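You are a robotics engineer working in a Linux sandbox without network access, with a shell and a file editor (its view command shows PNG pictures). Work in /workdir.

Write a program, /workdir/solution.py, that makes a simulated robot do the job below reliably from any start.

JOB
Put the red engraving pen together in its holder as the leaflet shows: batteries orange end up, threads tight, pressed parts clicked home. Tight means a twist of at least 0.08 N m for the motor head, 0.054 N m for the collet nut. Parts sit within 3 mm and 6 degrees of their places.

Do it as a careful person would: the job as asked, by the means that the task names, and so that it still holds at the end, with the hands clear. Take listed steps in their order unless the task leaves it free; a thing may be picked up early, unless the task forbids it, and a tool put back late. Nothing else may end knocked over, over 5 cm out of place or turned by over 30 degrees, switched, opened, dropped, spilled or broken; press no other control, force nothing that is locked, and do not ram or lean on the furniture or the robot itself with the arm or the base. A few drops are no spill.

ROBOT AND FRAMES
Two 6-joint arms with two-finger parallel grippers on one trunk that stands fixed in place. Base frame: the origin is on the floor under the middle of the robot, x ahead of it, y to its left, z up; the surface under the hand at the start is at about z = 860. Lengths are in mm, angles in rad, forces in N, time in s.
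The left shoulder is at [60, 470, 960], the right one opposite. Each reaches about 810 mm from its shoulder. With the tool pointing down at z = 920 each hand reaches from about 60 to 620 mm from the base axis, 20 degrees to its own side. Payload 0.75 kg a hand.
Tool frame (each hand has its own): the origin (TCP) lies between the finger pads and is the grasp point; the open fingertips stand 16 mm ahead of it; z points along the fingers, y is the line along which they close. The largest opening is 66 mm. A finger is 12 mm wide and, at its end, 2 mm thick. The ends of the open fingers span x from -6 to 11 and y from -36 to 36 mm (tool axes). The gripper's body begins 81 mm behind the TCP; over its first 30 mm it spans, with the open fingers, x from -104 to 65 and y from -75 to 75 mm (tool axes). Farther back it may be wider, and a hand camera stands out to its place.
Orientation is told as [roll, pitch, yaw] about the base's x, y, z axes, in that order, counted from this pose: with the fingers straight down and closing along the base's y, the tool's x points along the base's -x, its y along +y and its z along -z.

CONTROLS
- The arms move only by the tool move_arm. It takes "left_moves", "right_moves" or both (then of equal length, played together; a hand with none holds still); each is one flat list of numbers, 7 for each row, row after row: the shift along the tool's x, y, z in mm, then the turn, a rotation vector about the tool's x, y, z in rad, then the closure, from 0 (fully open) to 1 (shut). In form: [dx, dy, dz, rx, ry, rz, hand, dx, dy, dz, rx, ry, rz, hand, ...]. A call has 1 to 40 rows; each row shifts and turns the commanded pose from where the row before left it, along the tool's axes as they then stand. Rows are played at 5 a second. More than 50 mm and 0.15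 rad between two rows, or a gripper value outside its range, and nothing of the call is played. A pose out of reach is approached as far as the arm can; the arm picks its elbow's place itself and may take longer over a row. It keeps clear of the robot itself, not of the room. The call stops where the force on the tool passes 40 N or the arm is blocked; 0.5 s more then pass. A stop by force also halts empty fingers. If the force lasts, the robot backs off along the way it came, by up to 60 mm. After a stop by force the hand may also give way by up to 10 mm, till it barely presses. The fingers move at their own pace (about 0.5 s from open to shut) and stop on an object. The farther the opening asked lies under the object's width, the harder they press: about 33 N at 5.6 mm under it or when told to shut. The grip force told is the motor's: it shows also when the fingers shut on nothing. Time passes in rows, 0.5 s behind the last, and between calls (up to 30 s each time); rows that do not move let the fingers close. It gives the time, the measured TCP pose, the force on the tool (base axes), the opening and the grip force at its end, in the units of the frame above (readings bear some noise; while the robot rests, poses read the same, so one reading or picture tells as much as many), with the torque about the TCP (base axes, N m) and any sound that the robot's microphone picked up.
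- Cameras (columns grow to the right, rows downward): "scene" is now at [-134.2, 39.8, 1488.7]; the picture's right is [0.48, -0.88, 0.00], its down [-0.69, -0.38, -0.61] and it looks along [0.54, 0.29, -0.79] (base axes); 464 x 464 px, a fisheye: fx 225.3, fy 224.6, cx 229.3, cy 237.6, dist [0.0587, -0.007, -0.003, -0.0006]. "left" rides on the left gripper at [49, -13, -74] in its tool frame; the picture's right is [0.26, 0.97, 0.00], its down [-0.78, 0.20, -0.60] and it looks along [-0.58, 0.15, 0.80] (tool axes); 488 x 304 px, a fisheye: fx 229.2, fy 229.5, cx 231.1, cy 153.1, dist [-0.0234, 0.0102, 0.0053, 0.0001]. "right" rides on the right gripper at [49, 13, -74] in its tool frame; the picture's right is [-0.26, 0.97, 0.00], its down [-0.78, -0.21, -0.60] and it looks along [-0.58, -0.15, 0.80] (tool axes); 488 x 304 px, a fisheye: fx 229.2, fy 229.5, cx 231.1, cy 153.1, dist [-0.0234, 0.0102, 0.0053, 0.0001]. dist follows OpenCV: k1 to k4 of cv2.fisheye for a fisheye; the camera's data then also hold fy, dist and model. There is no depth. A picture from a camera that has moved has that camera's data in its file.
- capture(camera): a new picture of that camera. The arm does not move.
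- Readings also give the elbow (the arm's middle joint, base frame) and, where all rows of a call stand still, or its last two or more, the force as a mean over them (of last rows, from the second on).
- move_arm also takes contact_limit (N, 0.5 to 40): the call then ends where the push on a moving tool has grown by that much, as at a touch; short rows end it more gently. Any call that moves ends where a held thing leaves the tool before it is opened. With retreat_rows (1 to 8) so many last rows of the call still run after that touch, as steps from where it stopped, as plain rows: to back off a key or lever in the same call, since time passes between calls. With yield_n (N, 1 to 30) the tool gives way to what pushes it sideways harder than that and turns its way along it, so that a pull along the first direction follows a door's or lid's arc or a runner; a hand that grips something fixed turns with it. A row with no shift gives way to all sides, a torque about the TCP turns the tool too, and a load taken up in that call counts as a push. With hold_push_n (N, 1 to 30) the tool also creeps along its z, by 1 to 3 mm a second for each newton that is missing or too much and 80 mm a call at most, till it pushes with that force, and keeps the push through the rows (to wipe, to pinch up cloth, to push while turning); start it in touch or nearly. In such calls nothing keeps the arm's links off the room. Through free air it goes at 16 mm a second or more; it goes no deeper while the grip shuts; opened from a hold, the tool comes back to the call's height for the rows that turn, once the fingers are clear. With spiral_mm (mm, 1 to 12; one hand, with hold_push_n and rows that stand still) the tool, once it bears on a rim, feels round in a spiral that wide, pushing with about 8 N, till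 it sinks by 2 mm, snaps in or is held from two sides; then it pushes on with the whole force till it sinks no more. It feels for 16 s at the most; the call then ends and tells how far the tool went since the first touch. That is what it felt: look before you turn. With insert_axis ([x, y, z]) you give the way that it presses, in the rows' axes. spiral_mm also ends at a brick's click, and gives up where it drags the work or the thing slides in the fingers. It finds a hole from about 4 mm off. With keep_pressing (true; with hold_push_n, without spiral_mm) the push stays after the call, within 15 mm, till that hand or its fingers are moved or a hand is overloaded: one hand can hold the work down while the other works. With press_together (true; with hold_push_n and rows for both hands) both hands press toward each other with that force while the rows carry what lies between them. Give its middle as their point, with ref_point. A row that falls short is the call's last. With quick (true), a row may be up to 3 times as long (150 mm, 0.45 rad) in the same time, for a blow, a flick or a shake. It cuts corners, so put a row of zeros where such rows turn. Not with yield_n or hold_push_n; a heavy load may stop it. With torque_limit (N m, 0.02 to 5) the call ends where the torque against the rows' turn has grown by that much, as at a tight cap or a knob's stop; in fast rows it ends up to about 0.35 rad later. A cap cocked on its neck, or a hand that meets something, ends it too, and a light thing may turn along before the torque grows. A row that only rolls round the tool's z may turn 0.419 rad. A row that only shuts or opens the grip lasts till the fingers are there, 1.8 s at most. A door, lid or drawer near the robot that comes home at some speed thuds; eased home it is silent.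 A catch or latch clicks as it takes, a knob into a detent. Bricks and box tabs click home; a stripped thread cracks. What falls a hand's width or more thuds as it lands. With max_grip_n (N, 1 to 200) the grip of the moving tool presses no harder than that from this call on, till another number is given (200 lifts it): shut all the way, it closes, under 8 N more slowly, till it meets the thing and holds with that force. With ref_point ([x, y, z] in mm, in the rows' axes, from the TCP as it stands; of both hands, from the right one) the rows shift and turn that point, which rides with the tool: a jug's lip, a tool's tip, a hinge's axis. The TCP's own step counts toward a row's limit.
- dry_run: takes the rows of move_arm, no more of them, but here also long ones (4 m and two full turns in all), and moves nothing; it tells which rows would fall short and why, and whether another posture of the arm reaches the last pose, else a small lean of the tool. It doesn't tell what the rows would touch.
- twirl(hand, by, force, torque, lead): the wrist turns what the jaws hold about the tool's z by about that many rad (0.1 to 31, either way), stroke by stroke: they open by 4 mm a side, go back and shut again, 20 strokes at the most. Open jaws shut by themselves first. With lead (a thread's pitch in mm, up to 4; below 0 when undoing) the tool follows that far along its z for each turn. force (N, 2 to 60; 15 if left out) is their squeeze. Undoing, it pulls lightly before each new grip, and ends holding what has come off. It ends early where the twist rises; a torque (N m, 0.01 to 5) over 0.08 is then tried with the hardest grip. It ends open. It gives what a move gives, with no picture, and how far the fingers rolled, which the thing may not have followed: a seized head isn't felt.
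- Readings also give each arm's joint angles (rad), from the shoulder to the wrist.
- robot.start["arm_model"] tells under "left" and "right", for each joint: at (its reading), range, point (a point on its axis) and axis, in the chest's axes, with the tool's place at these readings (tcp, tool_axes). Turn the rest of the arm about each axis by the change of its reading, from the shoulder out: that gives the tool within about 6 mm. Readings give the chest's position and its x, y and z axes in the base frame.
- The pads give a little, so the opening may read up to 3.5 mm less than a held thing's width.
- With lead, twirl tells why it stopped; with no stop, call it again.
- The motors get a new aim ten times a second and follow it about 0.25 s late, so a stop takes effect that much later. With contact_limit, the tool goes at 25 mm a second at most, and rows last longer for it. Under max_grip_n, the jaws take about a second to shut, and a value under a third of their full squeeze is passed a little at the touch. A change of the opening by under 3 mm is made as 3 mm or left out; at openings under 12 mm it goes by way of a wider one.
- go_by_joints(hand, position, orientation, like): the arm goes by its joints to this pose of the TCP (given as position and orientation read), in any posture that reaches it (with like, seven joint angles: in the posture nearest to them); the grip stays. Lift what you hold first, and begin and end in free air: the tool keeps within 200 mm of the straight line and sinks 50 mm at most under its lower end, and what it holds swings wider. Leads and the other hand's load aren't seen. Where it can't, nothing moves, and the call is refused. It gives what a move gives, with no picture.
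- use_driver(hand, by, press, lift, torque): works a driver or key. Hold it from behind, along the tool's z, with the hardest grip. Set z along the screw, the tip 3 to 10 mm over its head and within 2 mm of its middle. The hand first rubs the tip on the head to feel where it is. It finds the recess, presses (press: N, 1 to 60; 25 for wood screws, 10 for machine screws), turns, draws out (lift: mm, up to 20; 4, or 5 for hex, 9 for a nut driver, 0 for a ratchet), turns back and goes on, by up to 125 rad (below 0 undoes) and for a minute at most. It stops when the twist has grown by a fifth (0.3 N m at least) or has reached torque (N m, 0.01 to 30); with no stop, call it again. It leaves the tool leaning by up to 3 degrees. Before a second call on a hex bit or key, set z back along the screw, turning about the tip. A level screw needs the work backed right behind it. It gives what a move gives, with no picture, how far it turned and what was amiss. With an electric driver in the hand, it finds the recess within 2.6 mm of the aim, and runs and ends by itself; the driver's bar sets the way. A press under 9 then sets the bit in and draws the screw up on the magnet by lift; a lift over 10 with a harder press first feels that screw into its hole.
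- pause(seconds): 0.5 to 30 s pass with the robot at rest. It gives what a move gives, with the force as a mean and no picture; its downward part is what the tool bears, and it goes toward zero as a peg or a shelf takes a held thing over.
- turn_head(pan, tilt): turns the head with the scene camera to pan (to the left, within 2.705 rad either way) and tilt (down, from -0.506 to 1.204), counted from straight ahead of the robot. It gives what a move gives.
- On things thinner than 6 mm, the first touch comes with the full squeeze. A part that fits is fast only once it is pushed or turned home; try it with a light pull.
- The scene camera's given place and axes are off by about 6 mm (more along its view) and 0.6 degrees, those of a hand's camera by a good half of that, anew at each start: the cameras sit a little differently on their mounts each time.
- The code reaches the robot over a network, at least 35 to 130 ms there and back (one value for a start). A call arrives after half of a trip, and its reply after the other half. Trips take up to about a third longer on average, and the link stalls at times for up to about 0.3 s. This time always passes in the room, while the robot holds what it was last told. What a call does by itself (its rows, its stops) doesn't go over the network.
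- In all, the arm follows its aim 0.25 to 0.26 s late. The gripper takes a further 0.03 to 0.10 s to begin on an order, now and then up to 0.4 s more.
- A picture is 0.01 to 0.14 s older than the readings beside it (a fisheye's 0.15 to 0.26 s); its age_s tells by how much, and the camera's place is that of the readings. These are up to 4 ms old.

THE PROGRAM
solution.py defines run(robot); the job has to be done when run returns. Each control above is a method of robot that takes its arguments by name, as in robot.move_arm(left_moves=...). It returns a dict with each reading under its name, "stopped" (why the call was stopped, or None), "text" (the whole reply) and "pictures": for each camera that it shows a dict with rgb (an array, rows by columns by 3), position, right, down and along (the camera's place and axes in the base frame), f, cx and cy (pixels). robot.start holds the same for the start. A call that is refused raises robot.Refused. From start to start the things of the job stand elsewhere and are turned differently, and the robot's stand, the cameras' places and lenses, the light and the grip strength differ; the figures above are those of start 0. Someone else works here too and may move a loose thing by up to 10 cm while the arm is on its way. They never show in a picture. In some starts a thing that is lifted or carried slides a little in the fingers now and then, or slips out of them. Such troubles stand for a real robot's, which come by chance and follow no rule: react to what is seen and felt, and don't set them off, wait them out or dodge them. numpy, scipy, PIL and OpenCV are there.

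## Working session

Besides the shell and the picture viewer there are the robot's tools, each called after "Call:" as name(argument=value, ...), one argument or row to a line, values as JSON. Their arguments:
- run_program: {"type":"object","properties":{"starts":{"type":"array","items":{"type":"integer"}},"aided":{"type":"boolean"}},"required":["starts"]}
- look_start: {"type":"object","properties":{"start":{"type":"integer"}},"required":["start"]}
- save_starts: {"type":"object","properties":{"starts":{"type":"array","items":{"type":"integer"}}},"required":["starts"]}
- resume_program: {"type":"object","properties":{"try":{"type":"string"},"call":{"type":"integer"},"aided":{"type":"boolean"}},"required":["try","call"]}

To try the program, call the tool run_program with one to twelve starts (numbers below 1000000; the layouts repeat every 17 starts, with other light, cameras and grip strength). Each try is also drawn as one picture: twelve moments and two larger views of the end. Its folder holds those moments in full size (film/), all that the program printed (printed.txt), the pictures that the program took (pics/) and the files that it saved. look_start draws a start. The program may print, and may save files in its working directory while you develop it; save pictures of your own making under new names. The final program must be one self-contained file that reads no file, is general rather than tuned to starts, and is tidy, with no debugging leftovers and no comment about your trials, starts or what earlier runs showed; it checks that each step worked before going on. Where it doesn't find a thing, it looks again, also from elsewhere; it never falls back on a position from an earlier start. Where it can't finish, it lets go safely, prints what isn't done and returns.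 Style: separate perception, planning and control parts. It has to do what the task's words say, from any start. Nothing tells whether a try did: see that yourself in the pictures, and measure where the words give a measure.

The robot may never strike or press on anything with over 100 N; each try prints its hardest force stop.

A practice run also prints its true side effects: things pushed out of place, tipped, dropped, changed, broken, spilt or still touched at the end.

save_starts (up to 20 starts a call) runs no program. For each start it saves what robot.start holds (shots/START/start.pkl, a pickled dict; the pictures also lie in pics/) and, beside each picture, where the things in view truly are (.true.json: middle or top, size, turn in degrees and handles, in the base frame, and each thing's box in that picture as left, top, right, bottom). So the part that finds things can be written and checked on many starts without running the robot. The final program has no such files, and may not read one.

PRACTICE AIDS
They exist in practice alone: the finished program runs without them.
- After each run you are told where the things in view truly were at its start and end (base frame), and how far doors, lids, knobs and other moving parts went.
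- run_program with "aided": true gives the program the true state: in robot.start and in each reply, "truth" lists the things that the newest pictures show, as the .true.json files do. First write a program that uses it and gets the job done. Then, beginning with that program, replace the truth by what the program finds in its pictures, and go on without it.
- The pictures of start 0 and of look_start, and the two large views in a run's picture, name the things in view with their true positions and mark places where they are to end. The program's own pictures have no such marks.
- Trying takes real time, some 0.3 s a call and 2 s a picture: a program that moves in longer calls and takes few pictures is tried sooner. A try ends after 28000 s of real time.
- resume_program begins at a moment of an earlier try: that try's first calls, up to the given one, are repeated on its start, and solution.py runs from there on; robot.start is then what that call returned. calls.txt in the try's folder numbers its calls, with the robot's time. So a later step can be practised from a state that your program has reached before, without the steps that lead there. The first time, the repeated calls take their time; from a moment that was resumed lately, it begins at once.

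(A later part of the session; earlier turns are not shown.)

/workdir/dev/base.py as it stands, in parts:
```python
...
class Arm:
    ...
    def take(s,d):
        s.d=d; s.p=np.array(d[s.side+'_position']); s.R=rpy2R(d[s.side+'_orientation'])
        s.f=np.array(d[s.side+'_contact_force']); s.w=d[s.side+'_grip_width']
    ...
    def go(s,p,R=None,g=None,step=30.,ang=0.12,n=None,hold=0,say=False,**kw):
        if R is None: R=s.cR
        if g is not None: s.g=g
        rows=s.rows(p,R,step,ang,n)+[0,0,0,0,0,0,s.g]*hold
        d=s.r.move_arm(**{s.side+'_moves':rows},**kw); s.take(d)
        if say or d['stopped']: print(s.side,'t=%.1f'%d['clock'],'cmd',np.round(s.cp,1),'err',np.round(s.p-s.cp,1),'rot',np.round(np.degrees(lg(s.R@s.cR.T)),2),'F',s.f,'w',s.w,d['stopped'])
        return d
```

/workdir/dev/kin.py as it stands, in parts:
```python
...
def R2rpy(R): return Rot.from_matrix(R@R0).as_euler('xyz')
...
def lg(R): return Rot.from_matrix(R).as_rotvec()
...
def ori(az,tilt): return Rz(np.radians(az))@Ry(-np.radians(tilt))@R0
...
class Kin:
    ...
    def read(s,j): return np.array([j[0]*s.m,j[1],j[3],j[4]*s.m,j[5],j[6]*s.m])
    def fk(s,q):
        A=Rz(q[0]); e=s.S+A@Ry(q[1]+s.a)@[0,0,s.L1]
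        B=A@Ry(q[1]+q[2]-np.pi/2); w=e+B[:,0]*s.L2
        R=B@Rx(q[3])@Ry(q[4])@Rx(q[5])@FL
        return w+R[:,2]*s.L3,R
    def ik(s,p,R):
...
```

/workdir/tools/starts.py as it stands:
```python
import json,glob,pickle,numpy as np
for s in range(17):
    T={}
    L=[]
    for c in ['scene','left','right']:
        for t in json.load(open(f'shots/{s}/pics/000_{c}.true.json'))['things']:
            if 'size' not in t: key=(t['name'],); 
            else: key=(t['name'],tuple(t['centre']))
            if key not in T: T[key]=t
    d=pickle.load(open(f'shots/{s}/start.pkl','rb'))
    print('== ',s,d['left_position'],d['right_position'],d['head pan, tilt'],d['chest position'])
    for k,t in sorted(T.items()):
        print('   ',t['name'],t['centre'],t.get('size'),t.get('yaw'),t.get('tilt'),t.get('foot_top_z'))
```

```bash
cd /workdir && head -62 runs/005_start13/printed.txt
```

```text
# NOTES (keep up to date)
Dead
zero1    5.0 [   5.1    4.7   -6.6  -11.9    8.1   14.1] 0.0 [   0.0    1.0   -0.3] [  -5.3    1.3   -5.4]
zero1    5.8 [   5.1    4.7   -6.6  -11.9    8.1   14.1] 0.0 [  -0.1    0.9   -0.4] [  -5.3    1.3   -5.4]
zero1    6.5 [   5.1    4.7   -6.6  -11.9    8.1   14.1] 0.0 [  -0.1    0.8   -0.5] [  -5.3    1.3   -5.4]
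zero1    7.3 [   5.1    4.7   -6.6  -11.9    8.1   14.1] 0.0 [  -0.1    0.8   -0.6] [  -6.8    2.5   -5.4]
zero1    8.0 [   5.1    4.7   -6.6  -11.9    8.1   14.1] 0.0 [  -0.1    0.7   -0.7] [  -6.8    2.5   -5.4]
zero1    8.8 [   5.1    4.7   -4.6  -11.9    8.1   14.1] 0.0 [  -0.1    0.7   -0.8] [  -6.8    2.5   -5.4]
zero1    9.6 [   5.1    4.7   -4.6  -11.9    8.1   14.1] 0.0 [  -0.2    0.5   -0.7] [  -6.8    2.5   -5.4]
zero1   10.3 [   5.1    4.7   -4.6  -11.9    8.1   14.1] 0.0 [  -0.2    0.5   -0.7] [  -6.8    2.5   -5.4]
zero9   12.7 [   5.1    4.7   -4.6  -11.9    7.1   14.1] 0.0 [  -0.2    0.3   -0.9] [  -6.8    2.5   -5.4]
zero9   15.0 [   5.1    4.7   -3.6   -9.9    7.1   14.1] 0.0 [  -0.2    0.2   -1.0] [  -6.8    2.5   -5.4]
zero9   17.5 [   4.1    3.7   -3.6   -9.9    7.1   14.1] 0.0 [  -0.2    0.1   -1.2] [  -6.8    2.5   -5.4]
zero9   19.9 [   4.1    3.7   -3.6   -9.9    7.1   14.1] 0.0 [  -0.2    0.1   -1.2] [  -6.8    2.5   -5.4]
pause   21.4 [   4.1    3.7   -3.6   -9.9    7.1   14.1] 0.0 [   0.0    0.0   -1.4] [  -6.8    2.5   -5.4]
pause   23.0 [   4.1    3.7   -3.6   -9.9    7.1   14.1] 0.0 [   0.0    0.0   -1.4] [  -6.8    2.5   -5.4]
pause   24.5 [   4.1    3.7   -1.6   -9.9    7.1   14.1] 0.0 [   0.0   -0.1   -1.4] [  -6.8    2.5   -7.4]
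pause   26.1 [   4.1    3.7   -1.6   -9.9    7.1   14.1] 0.0 [   0.0   -0.1   -1.4] [  -6.8    2.5   -7.4]
tiny   26.8 [   4.1    3.7   -1.7   -9.9    7.3   14.1] 0.0 [   0.0   -0.1   -1.4] [  -6.8    2.5   -7.4]
tiny   27.6 [   4.1    3.7   -1.9   -9.9    7.5   14.1] 0.0 [   0.0   -0.1   -1.3] [  -6.8    2.5   -7.4]
tiny   28.3 [   4.1    3.6   -2.0   -9.9    7.6   14.1] 0.0 [   0.0   -0.2   -1.3] [  -6.8    2.5   -7.4]
tiny   29.1 [   4.1    3.6   -2.1   -9.9    7.8   14.1] 0.0 [   0.0   -0.2   -1.2] [  -6.8    2.5   -7.4]
tiny   29.8 [   4.1    3.6   -2.3   -9.9    8.0   14.1] 0.0 [   0.0   -0.2   -1.2] [  -6.8    2.5   -7.4]
tiny   30.6 [   4.1    3.6   -2.4   -9.9    8.1   14.1] 0.0 [   0.0   -0.2   -1.1] [  -6.8    2.5   -7.4]
tiny   31.3 [   4.1    3.5   -2.6   -9.9    8.3   14.1] 0.0 [   0.0   -0.2   -1.1] [  -6.8    2.5   -7.4]
tiny   32.1 [   4.1    3.5   -2.7   -9.9    8.5   14.1] 0.0 [   0.0   -0.2   -1.0] [  -6.8    2.5   -7.4]
1mm   32.8 [   4.1    3.0   -5.6  -10.0    9.8   12.1] 0.0 [   0.1   -0.1    0.1] [  -5.8    0.6   -6.0]
1mm   33.6 [   4.1    2.6   -8.5  -10.0   13.2   12.1] 0.0 [   0.1   -0.2    1.0] [  -5.8    0.6   -6.0]
1mm   34.4 [   4.1    2.1  -11.3  -10.0   12.6   12.1] 0.0 [   0.4    0.1    2.2] [  -5.1   -0.0   -6.0]
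1mm   35.1 [   4.1    1.6  -10.2  -10.0   10.9   12.1] 0.0 [   0.3    0.3    2.5] [  -3.5   -1.3   -6.0]
1mm   35.9 [   4.1    1.0   -8.0  -10.0   11.3   12.2] 0.0 [  -0.1   -0.2    1.6] [  -4.5    0.6   -5.4]
1mm   36.6 [   4.1    0.5   -8.9  -10.0   12.6   12.2] 0.0 [   0.1    0.0    2.5] [  -3.0   -0.7   -5.4]
1mm   37.4 [   4.1   -0.0   -6.7  -10.0   11.0   12.2] 0.0 [  -0.5   -0.4    1.9] [  -4.5    0.6   -5.4]
1mm   38.1 [   4.1   -0.6   -9.5  -10.0   12.4   12.2] 0.0 [  -0.3   -0.2    3.0] [  -3.5   -1.3   -6.0]
1mm+h   39.5 [   4.1   -1.1   -7.3  -10.0    8.7   12.2] 0.0 [  -0.1    0.1    2.3] [  -1.5   -2.0   -5.4]
1mm+h   40.9 [   4.1   -1.7   -8.1  -10.0   10.1   12.2] 0.0 [   0.0    0.1    2.9] [  -1.5   -2.0   -5.4]
1mm+h   42.2 [   4.1   -2.3   -8.9  -10.1   11.5   12.2] 0.0 [  -0.1   -0.1    3.7] [  -1.5   -2.0   -5.4]
1mm+h   43.6 [   4.1   -2.9   -8.7  -10.1   11.8   12.3] 0.0 [  -0.1   -0.1    3.5] [  -1.5   -2.0   -5.4]
1mm+h   44.9 [   4.1   -3.5   -7.4  -10.1   11.2   12.3] 0.0 [  -0.2   -0.2    3.5] [  -1.5   -2.0   -5.4]
1mm+h   46.3 [   4.1   -4.1   -7.2  -10.1   11.6   12.3] 0.0 [  -0.4   -0.4    3.5] [  -1.5   -2.0   -5.4]
1mm+h   47.7 [   4.1   -4.8   -5.9  -10.1   11.0   12.3] 0.0 [  -0.4   -0.4    3.3] [  -1.5   -2.0   -5.4]
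1mm+h   49.1 [   4.1   -5.4   -7.7  -10.1   11.3   12.3] 0.0 [  -0.5   -0.6    3.4] [   0.1   -3.3   -5.4]
5mm   50.6 [   4.1   -7.8   -7.2  -12.2   12.2   12.4] 0.0 [  -0.4   -0.6    4.8] [   0.8   -3.9   -5.4]
5mm   52.2 [   4.1   -7.4   -6.5  -12.2   10.2   12.5] 0.0 [  -0.4   -0.8    4.2] [   0.8   -3.9   -5.4]
5mm   53.7 [   4.1   -9.4   -5.5  -10.3   11.2   12.6] 0.0 [  -0.7   -1.0    4.6] [   0.8   -3.9   -5.4]
5mm   55.3 [   4.1   -8.6   -4.3  -10.4   13.2   12.6] 0.0 [  -0.7   -1.1    4.4] [   0.1   -3.3   -5.4]
5mm   56.9 [   4.1  -11.1   -2.9  -10.4   12.3   12.7] 0.0 [  -1.1   -1.5    4.8] [   1.1   -5.2   -5.0]
5mm   58.4 [   4.1  -12.9   -3.2  -12.5   12.4   12.8] 0.0 [  -0.8   -1.5    5.1] [   1.1   -5.2   -5.0]
byj   59.2 [   4.1    2.1    1.4   -3.5    2.8   -1.1] 0.0 [  -1.1   -0.2   -2.2] [  -7.9    1.2    3.5]
byj   59.9 [   2.1    1.1    4.9   -3.5    3.2   -1.1] 0.0 [  -1.6   -0.6   -2.6] [  -7.4    1.9    4.1]
byj   60.7 [   2.1    0.1    5.5   -3.5    2.7   -1.1] 0.0 [  -1.6   -0.7   -2.5] [  -7.4    1.9    4.1]
byj   61.5 [   2.1    2.0    3.1   -3.6    3.1   -1.1] 0.0 [  -1.4   -0.4   -2.7] [  -8.9    3.1    5.1]
byj   62.2 [   2.1    1.0    4.7   -3.6    3.5   -1.1] 0.0 [  -1.1   -0.3   -2.4] [  -6.9    2.5    5.6]
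byj   63.0 [   2.1   -0.1    3.4   -3.6    3.0   -1.0] 0.0 [  -1.4   -0.5   -2.2] [  -6.9    2.5    5.6]
byj   63.7 [   2.1    0.9    3.0   -3.6    3.4   -1.0] 0.0 [  -1.2   -0.6   -1.9] [  -6.9    2.5    5.6]
byj   64.5 [   2.1    1.8    4.6   -3.6    2.8   -3.0] 0.0 [  -1.5   -0.5   -2.9] [  -8.4    3.8    5.6]
clock: 64.5
left_position: [279.0, 75.6, 1084.3]
left_orientation: [0.016, 0.007, -0.004]
left_contact_force: [0.2, 0.0, 0.0]
left_torque: [-0.03, -0.02, 0.03]
left_grip_width: 66.1
```

```bash
cd /workdir && cat > dev/e4.py <<'EOF'
def main(robot):
    np.set_printoptions(precision=1,suppress=True,linewidth=220,formatter={'float':lambda v:'%6.1f'%v})
    A=Arm(robot,'right')
    def byj(p,R):
        A.cp=np.array(p,float); A.cR=R
        A.take(robot.go_by_joints(hand='right',position=list(map(float,A.cp)),orientation=list(map(float,R2rpy(A.cR)))))
    def show(tag):
        qc=A.k.ik(A.cp,A.cR); print(tag,'%6.1f'%A.d['clock'],(A.k.read(A.d['right_joint angles'])-qc)*1e3,A.p-A.cp,lg(A.R@A.cR.T)*1e3,A.f)
    t=time.time()
    byj([330,-150,1060],ori(50,35)); show('sync'); q=A.k.ik(A.cp,A.cR)
    for s in [1]*10+[-1]*10: q[0]+=.0015*s; A.go(*A.k.fk(q)); show('waist')
    for s in [1]*10+[-1]*10: q[0]+=.0015*s; byj(*A.k.fk(q)); show('waistJ')
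    for s in [1]*10+[-1]*10: A.go(A.cp+s*.7*A.cR[:,1]); show('side')
    for s in [1]*10+[-1]*10: q[3]+=.003*s; byj(*A.k.fk(q)); show('rollJ')
    for s in [1]*10+[-1]*10: q[4]+=.003*s; byj(*A.k.fk(q)); show('pitchJ')
    for s in [1]*10+[-1]*10: q[5]+=.003*s; byj(*A.k.fk(q)); show('turnJ')
    for s in [1]*10+[-1]*10: q[1]+=.003*s; byj(*A.k.fk(q)); show('shJ')
    for s in [1]*10+[-1]*10: q[2]+=.003*s; byj(*A.k.fk(q)); show('elJ')
    print(time.time()-t); print('\n'*300)
EOF
cat dev/kin.py dev/base.py dev/e4.py > solution.py
```

```text
(no output)
```

Call:
run_program(
  starts=[13],
)

```text
start 13: the program ran to its end; ended at 123 s after 161 calls; force stops 0; side effects: none; picture: runs/006_start13/film.png
truly, at the start (base frame, mm): battery barrel middle [383.0, 34.0, 917.0], turned -90.0 degrees; battery middle [383.0, 89.0, 891.0], turned -90.0 degrees; battery middle [328.0, 89.0, 891.0], turned -90.0 degrees; rubber grip sleeve middle [456.0, -201.0, 872.0], turned 97.0 degrees; motor head middle [380.0, -152.0, 902.0], turned -90.0 degrees; nose ring middle [275.0, -5.0, 873.0], turned -90.0 degrees; yellow-banded burr middle [295.0, -152.0, 893.0], turned -90.0 degrees; collet nut middle [271.0, 52.0, 877.0], turned -90.0 degrees; clear guard cap middle [321.0, -233.0, 878.0], turned -53.0 degrees; pen parts board middle [335.0, -60.0, 872.0], turned -90.0 degrees; assembly holder middle [355.0, -60.0, 890.0], turned -90.0 degrees; engraving pen leaflet middle [322.0, -509.0, 993.0], turned -90.0 degrees; polishing cloth middle [335.0, 246.0, 861.0], its own corners [[236.0, 353.0, 861.0], [225.0, 159.0, 861.0], [422.0, 146.0, 862.0], [433.0, 340.0, 862.0]], 100% lying open; heart stencil middle [530.0, -235.0, 860.0], turned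 -94.0 degrees; star stencil middle [535.0, -370.0, 860.0], turned -87.0 degrees; leaf stencil middle [530.0, 35.0, 860.0], turned -92.0 degrees
truly, at the end (base frame, mm): battery barrel middle [383.0, 34.0, 917.0], turned -90.0 degrees; battery middle [383.0, 89.0, 891.0], turned -90.0 degrees; battery middle [328.0, 89.0, 891.0], turned -90.0 degrees; rubber grip sleeve middle [456.0, -201.0, 872.0], turned 97.0 degrees; motor head middle [380.0, -152.0, 902.0], turned -90.0 degrees; nose ring middle [275.0, -5.0, 873.0], turned -90.0 degrees; yellow-banded burr middle [295.0, -152.0, 893.0], turned -90.0 degrees; collet nut middle [271.0, 52.0, 877.0], turned -90.0 degrees; clear guard cap middle [321.0, -233.0, 878.0], turned -53.0 degrees; assembly holder middle [355.0, -60.0, 890.0], turned -90.0 degrees; pen parts board middle [335.0, -60.0, 872.0], turned -90.0 degrees; diamond stencil middle [535.0, -100.0, 860.0], turned -88.0 degrees; heart stencil middle [530.0, -235.0, 860.0], turned -94.0 degrees; polishing cloth middle [335.0, 246.0, 861.0], its own corners [[236.0, 353.0, 861.0], [225.0, 159.0, 861.0], [422.0, 146.0, 862.0], [433.0, 340.0, 862.0]], 100% lying open; leaf stencil middle [530.0, 35.0, 860.0], turned -92.0 degrees; star stencil middle [535.0, -370.0, 860.0], turned -87.0 degrees
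.1] [   1.9    0.1   -8.4] [ -18.7   10.2   -4.5] [   4.1    4.7    0.8]
elJ  110.9 [   0.1   18.7    4.4   -7.9    1.1    7.1] [   1.2   -0.4   -9.8] [ -20.2   11.5   -4.4] [   2.9    4.3    2.0]
elJ  111.7 [   0.1   18.7    2.4    0.1    5.1   -4.9] [   0.3    0.2   -9.3] [ -20.7   14.0    3.7] [   3.4    3.7   -0.9]
elJ  112.5 [   0.1   18.7    1.4    0.1    5.1   -4.9] [   0.1    0.6   -8.7] [ -19.4   14.0    4.2] [   2.6    4.5    1.8]
elJ  113.2 [   0.1   17.7    3.4    0.1    3.1   -4.9] [   0.1    0.1   -9.4] [ -19.4   13.9    4.2] [   3.7    3.9    1.5]
elJ  114.0 [   0.1   17.7    4.4    0.1    0.1   -4.9] [   0.4    0.4   -8.9] [ -17.2   12.0    4.2] [   3.3    4.2    1.3]
elJ  114.7 [   0.1   17.7    3.4    0.1    3.1   -4.9] [   0.2    0.5   -8.6] [ -16.8   13.9    3.3] [   1.3    4.5    1.4]
elJ  115.5 [   0.1   17.7    1.4    0.1    3.1   -4.9] [   0.2    0.7   -8.2] [ -16.1   13.3    3.3] [   3.5    4.8    1.3]
elJ  116.2 [   0.1   17.7    4.4    2.1    3.1   -4.9] [  -0.2    0.2   -9.5] [ -19.9   16.5    3.3] [   2.6    3.4   -0.7]
elJ  117.0 [   0.1   17.7    7.4    2.1    5.1   -4.9] [  -0.9   -0.7  -10.9] [ -23.0   19.1    3.3] [   0.8    1.4   -2.9]
elJ  117.7 [   0.1   17.7   10.4    6.1    3.1   -4.9] [  -1.6   -0.5  -11.7] [ -20.8   21.7    2.5] [   1.6    2.5    0.2]
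elJ  118.5 [   0.1   17.7   13.4    7.1    3.1   -6.9] [  -1.9   -0.9  -12.9] [ -22.0   24.9    4.6] [   0.5    0.9   -3.1]
elJ  119.2 [   0.1   17.7   15.4    4.1    3.1   -6.9] [  -2.0   -1.3  -13.1] [ -24.9   23.0    4.4] [   0.7   -1.5   -1.8]
elJ  120.0 [   0.1   15.7   12.4    4.1    5.1   -6.9] [  -1.4   -1.4  -12.8] [ -24.9   23.0    4.4] [  -0.1    0.7   -2.7]
elJ  120.7 [   0.1   15.7   10.4    4.1    7.1   -6.9] [  -1.6   -1.2  -11.6] [ -24.2   22.3    4.4] [  -1.0   -0.7   -3.3]
elJ  121.5 [   0.1   15.7   11.4   -7.9    5.1    7.1] [  -0.2   -2.6  -12.4] [ -28.6   18.6   -4.4] [   0.5   -0.3   -1.0]
elJ  122.2 [   0.1   15.7   13.4    0.1    5.1   -3.9] [  -1.2   -1.6  -12.9] [ -26.3   19.8    2.2] [  -0.6   -0.3   -3.2]
elJ  123.0 [   0.1   15.7   12.4    4.1    5.1   -4.9] [  -1.5   -1.4  -12.5] [ -25.2   21.1    3.3] [  -0.9   -1.2   -4.2]
75.24839377403259
```

```bash
cd /workdir && grep -v '^$' runs/006_start13/printed.txt | cut -c1-86
```

```text
sync    1.7 [  -1.9   20.7    0.4    0.1    8.1    7.1] [   1.0   -0.5  -10.3] [ -20.1
waist    2.5 [  -3.4   20.7    2.4   -2.9    8.1    3.1] [   1.2   -0.7  -10.3] [ -22.
waist    3.2 [  -2.9   20.7    2.4   -2.9    8.1    3.1] [   1.5   -1.0  -10.3] [ -22.
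waist    4.0 [  -2.4   18.7    2.4   -4.9    8.1    3.1] [   1.3   -1.0  -10.1] [ -24.
waist    4.8 [  -1.9   18.7    2.4    2.1    8.1   -1.9] [   0.8   -0.4  -10.0] [ -23.
waist    5.5 [  -3.4   18.7    2.4    2.1    8.1   -1.9] [   1.1   -0.7  -10.0] [ -21.
waist    6.3 [  -4.9   18.7    2.4    2.1    8.1   -1.9] [   1.3   -0.8  -10.1] [ -22.
waist    7.0 [  -5.4   18.7    2.4    0.1    8.1    0.1] [   1.2   -0.9  -10.1] [ -22.
waist    7.8 [  -6.9   18.7    3.4    0.1    8.1    0.1] [   1.7   -1.3  -10.1] [ -22.
waist    8.6 [  -4.4   18.7    3.4   -2.9    8.1    2.1] [   1.7   -1.3  -10.0] [ -24.
waist    9.3 [  -2.9   18.7    3.4   -2.9    8.1    2.1] [   1.5   -1.4  -10.1] [ -24.
waist   10.1 [  -1.4   18.7    3.4   -4.9    7.1    2.1] [   1.0   -1.0  -10.1] [ -23.
waist   10.8 [   0.1   18.7    3.4   -2.9    7.1    0.1] [   0.5   -0.6  -10.1] [ -23.
waist   11.6 [   1.6   18.7    3.4   -0.9    7.1    0.1] [  -0.2   -0.0  -10.0] [ -22.
waist   12.3 [   2.1   17.7    3.4    0.1    7.1   -1.9] [  -0.9    0.5  -10.0] [ -21.
waist   13.1 [   1.6   17.7    3.4    2.1    7.1   -4.9] [  -0.7    0.3  -10.0] [ -21.
waist   13.8 [   3.1   17.7    3.4    2.1    7.1   -4.9] [  -1.2    0.6  -10.0] [ -21.
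waist   14.6 [   2.6   17.7    3.4    2.1    7.1   -4.9] [  -1.1    0.5   -9.8] [ -21.
waist   15.3 [   2.1   17.7    3.4    2.1    7.1   -4.9] [  -1.0    0.5   -9.8] [ -21.
waist   16.1 [   0.6   17.7    3.4    4.1    7.1   -4.9] [  -1.0    0.4  -10.0] [ -19.
waist   16.9 [   2.1   17.7    3.4    4.1    7.1   -4.9] [  -1.4    0.8   -9.9] [ -19.
waistJ   17.6 [   0.6   17.7    3.4    4.1    7.1   -4.9] [  -0.9    0.4   -9.9] [ -19
waistJ   18.4 [  -0.9   17.7    3.4    4.1    7.1   -4.9] [  -0.4   -0.0   -9.8] [ -19
waistJ   19.1 [  -2.4   17.7    3.4    4.1    7.1   -4.9] [   0.0   -0.4   -9.7] [ -19
waistJ   19.9 [  -3.9   17.7    3.4    4.1    7.1   -1.9] [   0.6   -1.0   -9.7] [ -19
waistJ   20.6 [  -5.4   17.7    3.4    4.1    7.1   -1.9] [   1.1   -1.4   -9.7] [ -17
waistJ   21.4 [  -3.9   15.7    3.4    0.1    7.1    0.1] [   1.1   -1.4   -9.6] [ -20
waistJ   22.1 [  -3.4   15.7    5.4   -2.9    7.1    0.1] [   0.8   -1.3   -9.7] [ -21
waistJ   22.9 [  -0.9   15.7    5.4   -4.9    7.1    2.1] [   0.7   -1.2   -9.4] [ -22
waistJ   23.6 [  -1.4   15.7    5.4   -5.9    7.1    3.1] [   0.6   -1.0   -9.5] [ -22
waistJ   24.4 [  -2.9   15.7    5.4   -5.9    7.1    3.1] [   1.1   -1.4   -9.5] [ -22
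waistJ   25.1 [   0.6   15.7    5.4   -5.9    7.1    3.1] [   0.5   -1.0   -9.5] [ -22
waistJ   25.9 [   2.1   15.7    5.4   -5.9    7.1    3.1] [   0.1   -0.7   -9.4] [ -22
waistJ   26.7 [   3.6   15.7    5.4   -5.9    7.1    3.1] [  -0.4   -0.3   -9.4] [ -22
waistJ   27.4 [   3.1   15.7    5.4   -4.9    5.1    2.1] [  -1.0    0.2   -9.3] [ -22
waistJ   28.2 [   3.6   15.7    5.4   -2.9    5.1   -1.9] [  -1.1    0.3   -9.3] [ -22
waistJ   28.9 [   5.1   15.7    5.4   -2.9    5.1    0.1] [  -1.2    0.4   -9.3] [ -21
waistJ   29.7 [   6.6   15.7    5.4   -2.9    5.1    0.1] [  -1.7    0.7   -9.3] [ -21
waistJ   30.4 [   4.1   15.7    5.4   -2.9    5.1    0.1] [  -1.6    0.7   -9.2] [ -21
waistJ   31.2 [   3.6   13.7    5.4   -0.9    5.1    0.1] [  -1.3    0.4   -9.0] [ -20
waistJ   31.9 [   2.1   13.7    5.4    0.1    5.1   -1.9] [  -1.2    0.3   -9.1] [ -19
side   32.7 [  -0.2   13.7    5.4    1.9    3.1   -5.0] [  -0.7   -0.1   -9.1] [ -19.1
side   33.4 [  -2.5   13.7    5.4    3.7    3.1   -8.2] [  -0.1   -0.6   -9.1] [ -19.1
side   34.2 [  -4.8   13.7    7.4    4.5    3.1   -9.3] [   0.5   -1.1   -9.1] [ -19.1
side   34.9 [  -7.1   13.7    7.4    6.3    3.1  -12.4] [   1.0   -1.6   -9.1] [ -19.1
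side   35.7 [  -6.4   13.7    7.5    6.1    3.1  -12.5] [   1.1   -1.6   -9.1] [ -18.3
side   36.4 [  -6.7   13.7    7.5    5.9    3.1  -13.6] [   1.1   -1.6   -9.0] [ -19.4
side   37.2 [  -7.0   13.6    7.5    6.7    3.1  -13.8] [   0.9   -1.5   -9.1] [ -19.4
side   37.9 [  -6.3   13.6    7.5    6.5    3.1  -12.9] [   0.7   -1.5   -9.0] [ -18.3
side   38.7 [  -4.6   13.6    7.6    6.3    3.0  -11.0] [   0.3   -1.2   -9.2] [ -18.3
side   39.5 [  -3.9   13.5    7.6    5.1    3.0  -10.1] [   0.3   -1.1   -9.0] [ -17.5
side   40.3 [  -1.6   13.6    7.6    3.3    3.0   -7.0] [  -0.3   -0.6   -9.0] [ -17.5
side   41.0 [   0.7   13.6    7.5    1.5    3.1   -3.9] [  -0.8   -0.2   -9.0] [ -17.5
side   41.8 [   3.0   13.6    7.5    0.7    3.1   -2.8] [  -1.4    0.3   -9.0] [ -17.5
side   42.5 [   2.3   13.7    7.5    0.9    3.1   -3.6] [  -1.6    0.4   -9.0] [ -17.6
side   43.3 [   2.6   13.7    7.5    1.1    3.1   -3.5] [  -1.7    0.3   -8.7] [ -17.6
side   44.0 [   2.9   13.7    7.4    1.3    3.1   -4.4] [  -1.8    0.3   -8.8] [ -18.6
side   45.0 [   4.2   11.7    7.4    0.5    3.1   -2.3] [  -1.6    0.3   -9.0] [ -18.6
side   45.8 [   2.5   11.7    7.4    0.7    3.1   -3.2] [  -1.5    0.2   -8.8] [ -18.6
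side   46.5 [   2.8   11.7    7.4    0.9    3.1   -3.0] [  -1.5    0.2   -8.7] [ -17.6
side   47.3 [   2.1   11.7    7.4    0.1    3.1   -3.9] [  -1.4    0.0   -8.6] [ -17.5
rollJ   48.1 [   2.1   11.7    7.4   -2.9    3.1   -3.9] [  -1.0   -0.3   -8.6] [ -19.
rollJ   48.8 [   2.1   11.7    7.4   -5.9    3.1   -3.9] [  -0.6   -0.6   -8.6] [ -21.
rollJ   49.6 [   2.1   11.7    7.4   -1.9    3.1   -1.9] [  -0.9   -0.3   -8.7] [ -18.
rollJ   50.3 [   2.1   11.7    7.4   -4.9    3.1    3.1] [  -0.6   -0.6   -8.7] [ -18.
rollJ   51.1 [   2.1   11.7    7.4   -7.9    3.1    3.1] [  -0.3   -0.9   -8.7] [ -20.
rollJ   51.9 [   2.1   11.7    7.4  -10.9    3.1    3.1] [   0.0   -1.2   -8.7] [ -22.
rollJ   52.6 [   2.1   11.7    7.4    0.1    3.1    0.1] [  -1.1   -0.1   -8.6] [ -16.
rollJ   53.4 [   2.1   11.7    9.4   -2.9    1.1    0.1] [  -0.7   -0.4   -8.7] [ -18.
rollJ   54.1 [   2.1   11.7    9.4   -5.9    1.1    0.1] [  -0.4   -0.6   -8.7] [ -19.
rollJ   54.9 [   2.1   11.7    9.4   -8.9    1.1    0.1] [  -0.1   -0.9   -8.7] [ -21.
rollJ   55.6 [   2.1   11.7    9.4   -5.9    1.1    0.1] [  -0.4   -0.7   -8.7] [ -19.
rollJ   56.4 [   2.1   11.7    9.4   -2.9    1.1    0.1] [  -0.7   -0.5   -8.7] [ -17.
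rollJ   57.3 [   2.1   11.7    9.4    0.1    1.1    0.1] [  -1.1   -0.2   -8.6] [ -15.
rollJ   58.1 [   2.1   11.7    9.4    3.1    1.1    0.1] [  -1.4    0.1   -8.5] [ -13.
rollJ   58.8 [   2.1   11.7    9.4    5.1    5.1    0.1] [  -1.9   -0.3   -8.8] [ -16.
rollJ   59.6 [   2.1   11.7    9.4    6.1    5.1    0.1] [  -2.2   -0.0   -8.6] [ -12.
rollJ   60.4 [   0.1   11.7    7.4    9.1    5.1   -1.9] [  -2.3    0.2   -8.6] [ -10.
rollJ   61.1 [   0.1   11.7    7.4   -3.9    5.1    2.1] [  -0.6   -1.4   -8.7] [ -20.
rollJ   61.9 [   0.1   11.7    7.4    1.1    5.1    2.1] [  -1.2   -0.8   -8.5] [ -15.
rollJ   62.6 [   0.1   10.7    7.4   -0.9    7.1    2.1] [  -1.0   -1.3   -8.7] [ -18.
pitchJ   63.4 [   0.1   10.7    7.4   -2.9    4.1    2.1] [  -0.6   -1.2   -8.3] [ -17
pitchJ   64.1 [   0.1   10.7    7.4   -2.9    1.1    2.1] [  -0.3   -0.9   -8.0] [ -14
pitchJ   64.9 [   0.1   10.7    7.4   -0.9   -1.9    2.1] [  -0.1   -0.5   -7.7] [ -11
pitchJ   65.6 [   0.1   10.7    7.4   -0.9   -4.9    2.1] [   0.2   -0.1   -7.3] [ -10
pitchJ   66.4 [   0.1   10.7    7.4   -0.9    2.1    2.1] [  -0.6   -0.6   -7.9] [ -15
pitchJ   67.1 [   0.1   10.7    7.4   -0.9   -0.9    2.1] [  -0.3   -0.2   -7.6] [ -13
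pitchJ   67.9 [   0.1   10.7    7.4   -0.9   -3.9    2.1] [  -0.1    0.0   -7.2] [ -10
pitchJ   68.7 [   0.1   10.7    7.4   -0.9    3.1    2.1] [  -0.7   -0.7   -8.2] [ -16
pitchJ   69.4 [   0.1   10.7    7.4   -0.9    0.1    2.1] [  -0.4   -0.3   -7.8] [ -13
pitchJ   70.2 [   0.1   10.7    7.4   -0.9   -2.9    2.1] [  -0.1    0.1   -7.4] [ -11
pitchJ   70.9 [   0.1   10.7    7.4   -0.9    0.1    2.1] [  -0.4   -0.3   -7.9] [ -13
pitchJ   71.7 [   0.1   10.7    7.4   -0.9    3.1    2.1] [  -0.7   -0.8   -8.1] [ -16
pitchJ   72.4 [   0.1   10.7    7.4   -0.9    6.1    2.1] [  -1.1   -1.1   -8.4] [ -18
pitchJ   73.2 [   0.1   10.7    7.4    0.1    9.1    2.1] [  -1.6   -1.2   -8.7] [ -20
pitchJ   73.9 [   0.1   10.7    7.4    2.1   12.1    0.1] [  -2.0   -1.5   -9.0] [ -21
pitchJ   74.7 [   0.1   10.7    7.4   -0.9    2.1    0.1] [  -0.5   -0.6   -7.7] [ -15
pitchJ   75.4 [   0.1   10.7    7.4   -0.9    5.1    0.1] [  -0.8   -1.0   -8.2] [ -17
pitchJ   76.2 [   0.1   10.7    7.4   -2.9    8.1    0.1] [  -1.1   -1.5   -8.5] [ -20
pitchJ   77.0 [   0.1   10.7    7.4    0.1    9.1    0.1] [  -1.5   -1.4   -8.7] [ -19
pitchJ   77.7 [   0.1   10.7    7.4    2.1   12.1    0.1] [  -1.8   -1.6   -8.9] [ -21
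turnJ   78.5 [   0.1   10.7    7.4    2.1   12.1   -2.9] [  -1.8   -1.6   -8.8] [ -21.
turnJ   79.2 [   0.1   10.7    7.4    2.1   12.1   -5.9] [  -1.8   -1.7   -8.5] [ -22.
turnJ   80.0 [   0.1   10.7    7.4    0.1   10.1   -3.9] [  -1.5   -1.6   -8.3] [ -21.
turnJ   80.7 [   0.1   10.7    5.4    0.1   10.1   -6.9] [  -1.5   -1.6   -8.2] [ -22.
turnJ   81.5 [   0.1   10.7    5.4   -2.9    7.1    0.1] [  -0.5   -1.1   -7.7] [ -18.
turnJ   82.2 [   0.1   10.7    5.4   -2.9    7.1   -2.9] [  -0.5   -1.1   -7.7] [ -19.
turnJ   83.0 [   0.1   10.7    5.4   -2.9    7.1   -5.9] [  -0.5   -1.0   -7.7] [ -20.
turnJ   83.8 [   0.1   10.7    5.4   -4.9    1.1    2.1] [   0.0   -0.8   -7.3] [ -15.
turnJ   84.5 [   0.1   10.7    5.4   -2.9    3.1   -0.9] [  -0.3   -0.9   -7.5] [ -18.
turnJ   85.3 [   0.1   10.7    5.4   -2.9    3.1   -3.9] [  -0.3   -0.9   -7.4] [ -19.
turnJ   86.0 [   0.1   10.7    5.4   -2.9    5.1   -0.9] [  -0.3   -0.9   -7.4] [ -18.
turnJ   86.8 [   0.1   10.7    5.4   -2.9    5.1    2.1] [  -0.3   -0.9   -7.3] [ -17.
turnJ   87.5 [   0.1   10.7    5.4   -2.9    5.1    5.1] [  -0.3   -0.9   -7.3] [ -16.
turnJ   88.3 [   0.1   10.7    5.4   -2.9    5.1    8.1] [  -0.3   -0.9   -7.3] [ -15.
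turnJ   89.0 [   0.1   10.7    5.4   -2.9    5.1    6.1] [  -0.3   -0.9   -7.3] [ -15.
turnJ   89.8 [   0.1   10.7    5.4   -2.9    5.1    9.1] [  -0.3   -0.9   -7.4] [ -14.
turnJ   90.5 [   0.1   10.7    5.4   -2.9    5.1    5.1] [  -0.3   -0.9   -7.4] [ -16.
turnJ   91.3 [   0.1   10.7    5.4   -2.9    5.1    8.1] [  -0.3   -1.0   -7.4] [ -15.
turnJ   92.1 [   0.1   10.7    5.4   -2.9    5.1   11.1] [  -0.4   -1.0   -7.3] [ -14.
turnJ   92.8 [   0.1   10.7    5.4   -2.9    5.1    7.1] [  -0.4   -1.0   -7.3] [ -14.
shJ   93.6 [   0.1    7.7    5.4   -2.9    5.1    7.1] [  -0.5   -1.2   -6.0] [ -12.6 
shJ   94.3 [   0.1    4.7    5.4   -2.9    1.1    7.1] [  -0.4   -1.1   -4.6] [  -8.0 
shJ   95.1 [   0.1    1.7    5.4    4.1    1.1   -6.9] [  -1.3   -0.6   -3.2] [  -5.8 
shJ   95.8 [   0.1    3.7    7.4    6.1    1.1   -6.9] [  -1.2   -0.4   -4.1] [  -7.3 
shJ   96.6 [   0.1    0.7    9.4    6.1   -1.9   -6.9] [  -1.2   -0.6   -3.3] [  -3.5 
shJ   97.3 [   0.1    6.7    9.4    6.1    5.1   -6.9] [  -1.8   -1.1   -6.1] [ -11.9 
shJ   98.1 [   0.1    3.7    9.4    6.1    5.1   -6.9] [  -2.0   -1.2   -4.9] [  -9.6 
shJ   98.9 [   0.1    0.7    9.4    6.1    3.1   -6.9] [  -2.1   -1.4   -3.6] [  -7.3 
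shJ   99.6 [   0.1    2.7    9.4    6.1    1.1   -6.9] [  -1.7   -0.9   -4.9] [  -7.8 
shJ  100.4 [   0.1    1.7    9.4    6.1    1.1   -6.9] [  -1.9   -1.1   -3.8] [  -5.5 
shJ  101.1 [  -1.9    4.7    9.4    6.1    1.1   -6.9] [  -1.7   -0.9   -5.2] [  -7.8 
shJ  101.9 [  -1.9    7.7    9.4    7.1    3.1   -6.9] [  -1.7   -0.8   -6.5] [ -12.1 
shJ  102.6 [  -1.9   10.7    7.4    7.1    7.1   -6.9] [  -1.8   -0.8   -8.1] [ -16.2 
shJ  103.4 [  -1.9   13.7    7.4    2.1    5.1   -6.9] [  -0.8   -0.9   -9.1] [ -19.4 
shJ  104.1 [  -1.9   16.7    7.4    2.1    3.1   -6.9] [  -0.5   -0.7  -10.4] [ -21.7 
shJ  104.9 [  -1.9   19.7    7.4    2.1    8.1   -6.9] [  -0.8   -1.0  -11.9] [ -25.8 
shJ  105.7 [   0.1   22.7    7.4    0.1    5.1    2.1] [  -0.3   -0.5  -12.7] [ -24.1 
shJ  106.4 [   0.1   23.7    7.4   -4.9    5.1    2.1] [   0.5   -0.8  -13.4] [ -29.6 
shJ  107.2 [   0.1   24.7    7.4   -4.9    5.1    3.1] [   0.6   -0.6  -13.8] [ -29.8 
shJ  107.9 [   0.1   25.7    7.4   -4.9    8.1    3.1] [   0.6   -0.6  -14.9] [ -32.1 
elJ  108.7 [   0.1   20.7    4.4    0.1    0.1    3.1] [   0.5    0.7  -10.1] [ -15.3 
elJ  109.4 [   0.1   18.7    3.4   -7.9    1.1    5.1] [   1.6   -0.3   -9.6] [ -21.0 
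elJ  110.2 [   0.1   18.7    0.4   -7.9    3.1    5.1] [   1.9    0.1   -8.4] [ -18.7 
elJ  110.9 [   0.1   18.7    4.4   -7.9    1.1    7.1] [   1.2   -0.4   -9.8] [ -20.2 
elJ  111.7 [   0.1   18.7    2.4    0.1    5.1   -4.9] [   0.3    0.2   -9.3] [ -20.7 
elJ  112.5 [   0.1   18.7    1.4    0.1    5.1   -4.9] [   0.1    0.6   -8.7] [ -19.4 
elJ  113.2 [   0.1   17.7    3.4    0.1    3.1   -4.9] [   0.1    0.1   -9.4] [ -19.4 
elJ  114.0 [   0.1   17.7    4.4    0.1    0.1   -4.9] [   0.4    0.4   -8.9] [ -17.2 
elJ  114.7 [   0.1   17.7    3.4    0.1    3.1   -4.9] [   0.2    0.5   -8.6] [ -16.8 
elJ  115.5 [   0.1   17.7    1.4    0.1    3.1   -4.9] [   0.2    0.7   -8.2] [ -16.1 
elJ  116.2 [   0.1   17.7    4.4    2.1    3.1   -4.9] [  -0.2    0.2   -9.5] [ -19.9 
elJ  117.0 [   0.1   17.7    7.4    2.1    5.1   -4.9] [  -0.9   -0.7  -10.9] [ -23.0 
elJ  117.7 [   0.1   17.7   10.4    6.1    3.1   -4.9] [  -1.6   -0.5  -11.7] [ -20.8 
elJ  118.5 [   0.1   17.7   13.4    7.1    3.1   -6.9] [  -1.9   -0.9  -12.9] [ -22.0 
elJ  119.2 [   0.1   17.7   15.4    4.1    3.1   -6.9] [  -2.0   -1.3  -13.1] [ -24.9 
elJ  120.0 [   0.1   15.7   12.4    4.1    5.1   -6.9] [  -1.4   -1.4  -12.8] [ -24.9 
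elJ  120.7 [   0.1   15.7   10.4    4.1    7.1   -6.9] [  -1.6   -1.2  -11.6] [ -24.2 
elJ  121.5 [   0.1   15.7   11.4   -7.9    5.1    7.1] [  -0.2   -2.6  -12.4] [ -28.6 
elJ  122.2 [   0.1   15.7   13.4    0.1    5.1   -3.9] [  -1.2   -1.6  -12.9] [ -26.3 
elJ  123.0 [   0.1   15.7   12.4    4.1    5.1   -4.9] [  -1.5   -1.4  -12.5] [ -25.2 
75.24839377403259
```

```bash
cd /workdir && ls runs/004_start13/film runs/002_start0/pics | tr '\n' ' ' && python tools/starts.py | head -20
```

```text
runs/002_start0/pics: 000_left.json 000_left.png 000_right.json 000_right.png 000_scene.json 000_scene.png 003_right.json 003_right.png 005_right.json 005_right.png 008_right.json 008_right.png 010_right.json 010_right.png 012_right.json 012_right.png 014_right.json 014_right.png 017_right.json 017_right.png 019_right.json 019_right.png 021_right.json 021_right.png 024_right.json 024_right.png  runs/004_start13/film: 00_0s.png 01_18s.png 02_34s.png 03_56s.png 04_76s.png 05_95s.png 06_114s.png 07_135s.png 08_159s.png 09_197s.png 10_232s.png 11_260s.png ==  0 [301.7, 184.7, 1085.6] [268.3, -107.4, 1123.0] [0.499, 0.913] [0.1, 0.1, 960.0]
    assembly holder [355.0, 40.0, 890.0] [90.0, 90.0, 42.0] -90.0 0 [869.0, 911.0]
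    battery [328.0, 189.0, 891.0] [10.0, 10.0, 44.0] -90.0 0 [869.0, 913.0]
    battery [383.0, 189.0, 891.0] [10.0, 10.0, 44.0] -90.0 0 [869.0, 913.0]
    battery barrel [383.0, 134.0, 917.0] [22.0, 22.0, 96.0] -90.0 0 [869.0, 965.0]
    clear guard cap [248.0, -95.0, 879.0] [20.0, 20.0, 46.0] -172.0 90 [869.0, 889.0]
    collet nut [271.0, 152.0, 877.0] [14.0, 14.0, 16.0] -90.0 0 [869.0, 884.0]
    engraving pen leaflet [320.0, -372.0, 993.0] [420.0, 193.0, 265.0] -91.0 0 [860.0, 1125.0]
    leaf stencil [530.0, 135.0, 860.0] [100.0, 100.0, 0.0] -92.0 0 [860.0, 860.0]
    motor head [380.0, -52.0, 902.0] [23.0, 23.0, 66.0] -90.0 0 [869.0, 935.0]
    nose ring [275.0, 95.0, 873.0] [26.0, 24.0, 9.0] -90.0 0 [869.0, 878.0]
    pen parts board [335.0, 40.0, 872.0] [356.0, 180.0, 25.0] -90.0 0 [860.0, 885.0]
    polishing cloth [335.0, 346.0, 861.0] None None None None
    rubber grip sleeve [441.0, -130.0, 874.0] [26.0, 26.0, 28.0] 178.0 0 [860.0, 888.0]
    silver polish tin [505.0, 350.0, 870.0] [74.0, 74.0, 21.0] -90.0 0 [860.0, 881.0]
    silver polish tin lid [505.0, 350.0, 879.0] [80.0, 78.0, 10.0] -90.0 0 [874.0, 884.0]
    yellow-banded burr [295.0, -52.0, 893.0] [2.0, 2.0, 38.0] -90.0 1 [874.0, 912.0]
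==  1 [272.6, 97.4, 1084.6] [312.4, -164.5, 1085.1] [0.143, 0.752] [-0.0, 0.0, 959.9]
    assembly holder [455.0, -10.0, 890.0] [90.0, 90.0, 42.0] -90.0 0 [869.0, 911.0]
    battery [428.0, 139.0, 891.0] [10.0, 10.0, 44.0] -90.0 0 [869.0, 913.0]Traceback (most recent call last):
  File "/workdir/tools/starts.py", line 13, in <module>
    print('   ',t['name'],t['centre'],t.get('size'),t.get('yaw'),t.get('tilt'),t.get('foot_top_z'))
    ~~~~~^^^^^^^^^^^^^^^^^^^^^^^^^^^^^^^^^^^^^^^^^^^^^^^^^^^^^^^^^^^^^^^^^^^^^^^^^^^^^^^^^^^^^^^^^^
BrokenPipeError: [Errno 32] Broken pipe
```

View /workdir/runs/004_start13/film.png

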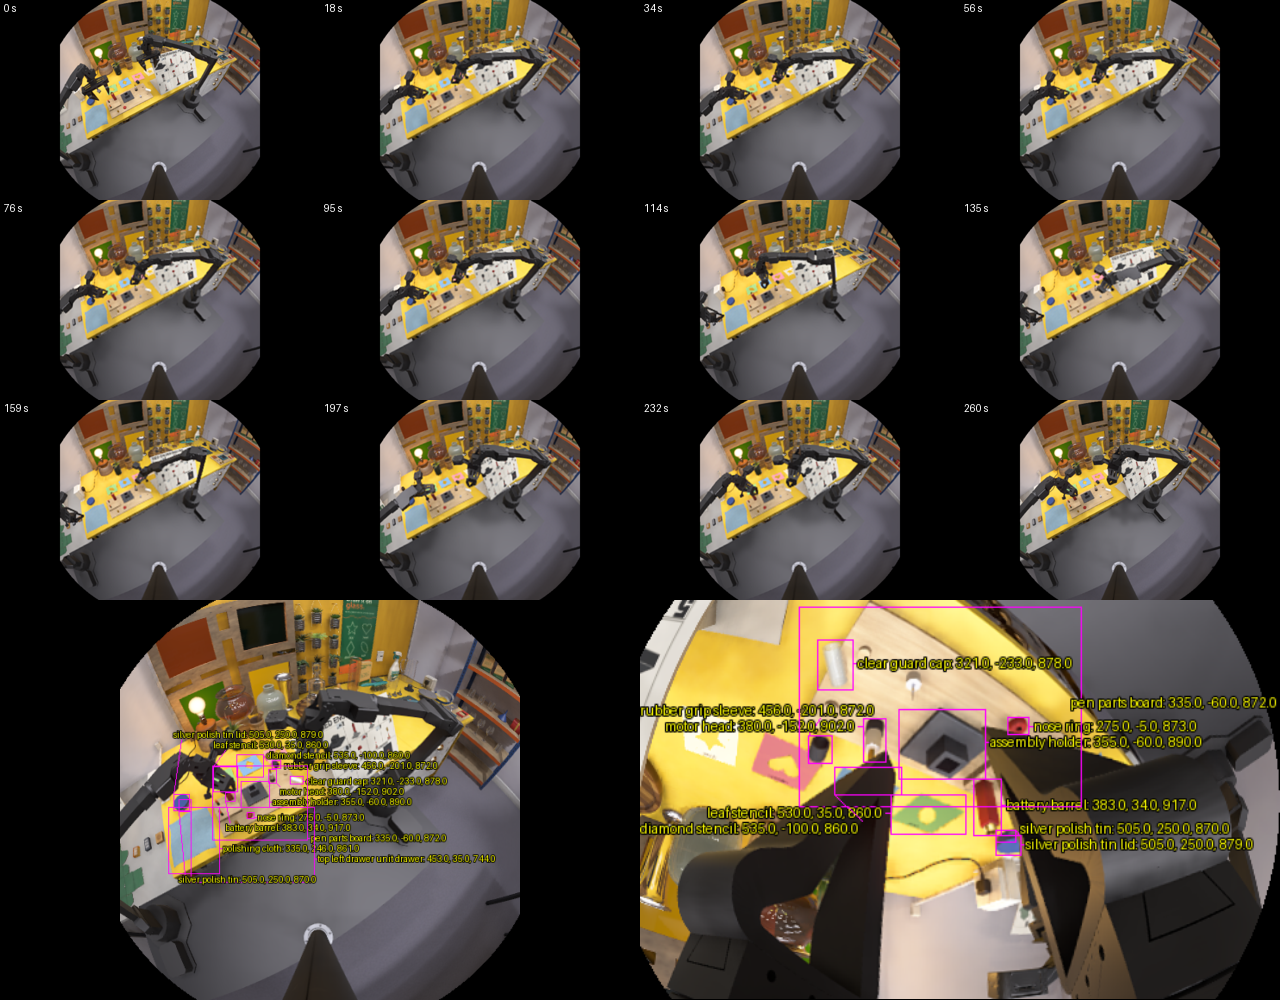

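```bash
cd /workdir && python - <<'EOF'
import cv2,numpy as np,json,glob
ims=[]
for f in ['runs/004_start13/film/06_114s.png','runs/004_start13/film/07_135s.png','runs/004_start13/film/09_197s.png']:
    im=cv2.imread(f); print(im.shape); h=im.shape[0]
    ims.append(cv2.resize(im[int(h*.1):int(h*.65),int(h*.1):int(h*.85)],(640,470),interpolation=cv2.INTER_CUBIC))
r2=[cv2.resize(cv2.imread(f)[::-1,::-1],(640,400),interpolation=cv2.INTER_CUBIC) for f in ['runs/002_start0/pics/003_right.png','runs/004_start13/pics/000_right.png','runs/004_start13/pics/238_right.png']]
r3=[cv2.resize(cv2.imread(f)[::-1,::-1],(640,400),interpolation=cv2.INTER_CUBIC) for f in ['runs/004_start13/pics/308_left.png','runs/004_start13/pics/258_left.png','runs/004_start13/pics/278_left.png']]
cv2.imwrite('tmp/a.png',np.vstack([np.hstack(ims),np.hstack(r2),np.hstack(r3)]))
for s in range(17):
    T={}
    for f in glob.glob(f'shots/{s}/pics/*.true.json'):
        for t in json.load(open(f))['things']: T[t['name']]=t
    b=np.array(T['assembly holder']['centre'])-[20,0,890] if 'assembly holder' in T else 0
    print(s,b,*[(n[:9],(np.array(T[n]['centre'])-b).tolist(),T[n]['yaw'],T[n]['tilt']) for n in ('engraving pen leaflet','clear guard cap','rubber grip sleeve') if n in T])
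EOF
```

```text
(400, 640, 3)
(400, 640, 3)
(400, 640, 3)
0 [335.  40.   0.] ('engraving', [-15.0, -412.0, 993.0], -91.0, 0) ('clear gua', [-87.0, -135.0, 879.0], -172.0, 90) ('rubber gr', [106.0, -170.0, 874.0], 178.0, 0)
1 [435. -10.   0.] ('engraving', [8.0, -415.0, 993.0], -90.0, 0) ('clear gua', [-113.0, -216.0, 870.0], 78.0, 90) ('rubber gr', [3.0, -156.0, 883.0], 30.0, 0)
2 [335. -10.   0.] ('engraving', [8.0, -405.0, 993.0], -89.0, 0) ('clear gua', [-121.0, -145.0, 870.0], -163.0, 90) ('rubber gr', [23.0, -153.0, 883.0], 168.0, 0)
3 [435.  40.   0.] ('engraving', [14.0, -451.0, 993.0], -90.0, 0) ('clear gua', [8.0, -138.0, 879.0], 99.0, 90) ('rubber gr', [-78.0, -168.0, 883.0], 121.0, 0)
4 [335. -60.   0.] ('engraving', [0.0, -410.0, 993.0], -93.0, 0) ('clear gua', [-130.0, -176.0, 869.0], 58.0, 89) ('rubber gr', [119.0, -138.0, 874.0], 161.0, 0)
5 [ 435. -110.    0.] ('engraving', [8.0, -449.0, 993.0], -91.0, 0) ('clear gua', [-63.0, -134.0, 879.0], 178.0, 90) ('rubber gr', [24.0, -176.0, 883.0], 96.0, 0)
6 [335. -60.   0.] ('engraving', [-11.0, -445.0, 993.0], -91.0, 0) ('clear gua', [-112.0, -157.0, 870.0], 92.0, 90) ('rubber gr', [3.0, -169.0, 883.0], 145.0, 0)
7 [385.  40.   0.] ('engraving', [12.0, -436.0, 993.0], -88.0, 0) ('clear gua', [-117.0, -171.0, 870.0], 79.0, 90) ('rubber gr', [45.0, -153.0, 883.0], -90.0, 0)
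8 [435. -60.   0.] ('engraving', [13.0, -436.0, 993.0], -90.0, 0) ('clear gua', [-110.0, -133.0, 874.0], -140.0, 77) ('rubber gr', [-32.0, -200.0, 873.0], 178.0, 90)
9 [385. -60.   0.] ('engraving', [-3.0, -456.0, 993.0], -85.0, 0) ('clear gua', [-78.0, -148.0, 878.0], -94.0, 89) ('rubber gr', [-30.0, -200.0, 872.0], 2.0, 90)
10 [335.  40.   0.] ('engraving', [-3.0, -442.0, 993.0], -88.0, 0) ('clear gua', [10.0, -164.0, 879.0], -34.0, 90) ('rubber gr', [118.0, -141.0, 872.0], 88.0, 90)
11 [435.  90.   0.] ('engraving', [-5.0, -456.0, 993.0], -94.0, 0) ('clear gua', [119.0, -157.0, 870.0], -118.0, 89) ('rubber gr', [0.0, -131.0, 883.0], -43.0, 0)
12 [385.  90.   0.] ('engraving', [-21.0, -437.0, 993.0], -90.0, 0) ('clear gua', [-79.0, -171.0, 878.0], 45.0, 90) ('rubber gr', [74.0, -166.0, 883.0], 148.0, 0)
13 [335. -60.   0.] ('engraving', [-13.0, -449.0, 993.0], -90.0, 0) ('clear gua', [-14.0, -173.0, 878.0], -53.0, 89) ('rubber gr', [121.0, -141.0, 872.0], 97.0, 90)
14 [385.  40.   0.] ('engraving', [3.0, -424.0, 993.0], -90.0, 0) ('clear gua', [-83.0, -171.0, 879.0], -97.0, 90) ('rubber gr', [-69.0, -131.0, 883.0], 90.0, 0)
15 [435. -10.   0.] ('engraving', [-10.0, -451.0, 993.0], -86.0, 0) ('clear gua', [-122.0, -167.0, 870.0], -117.0, 90) ('rubber gr', [-84.0, -158.0, 883.0], -92.0, 0)
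16 [385. -10.   0.] ('engraving', [2.0, -420.0, 993.0], -91.0, 0) ('clear gua', [-83.0, -131.0, 879.0], -89.0, 90) ('rubber gr', [-117.0, -179.0, 872.0], 106.0, 90)
```

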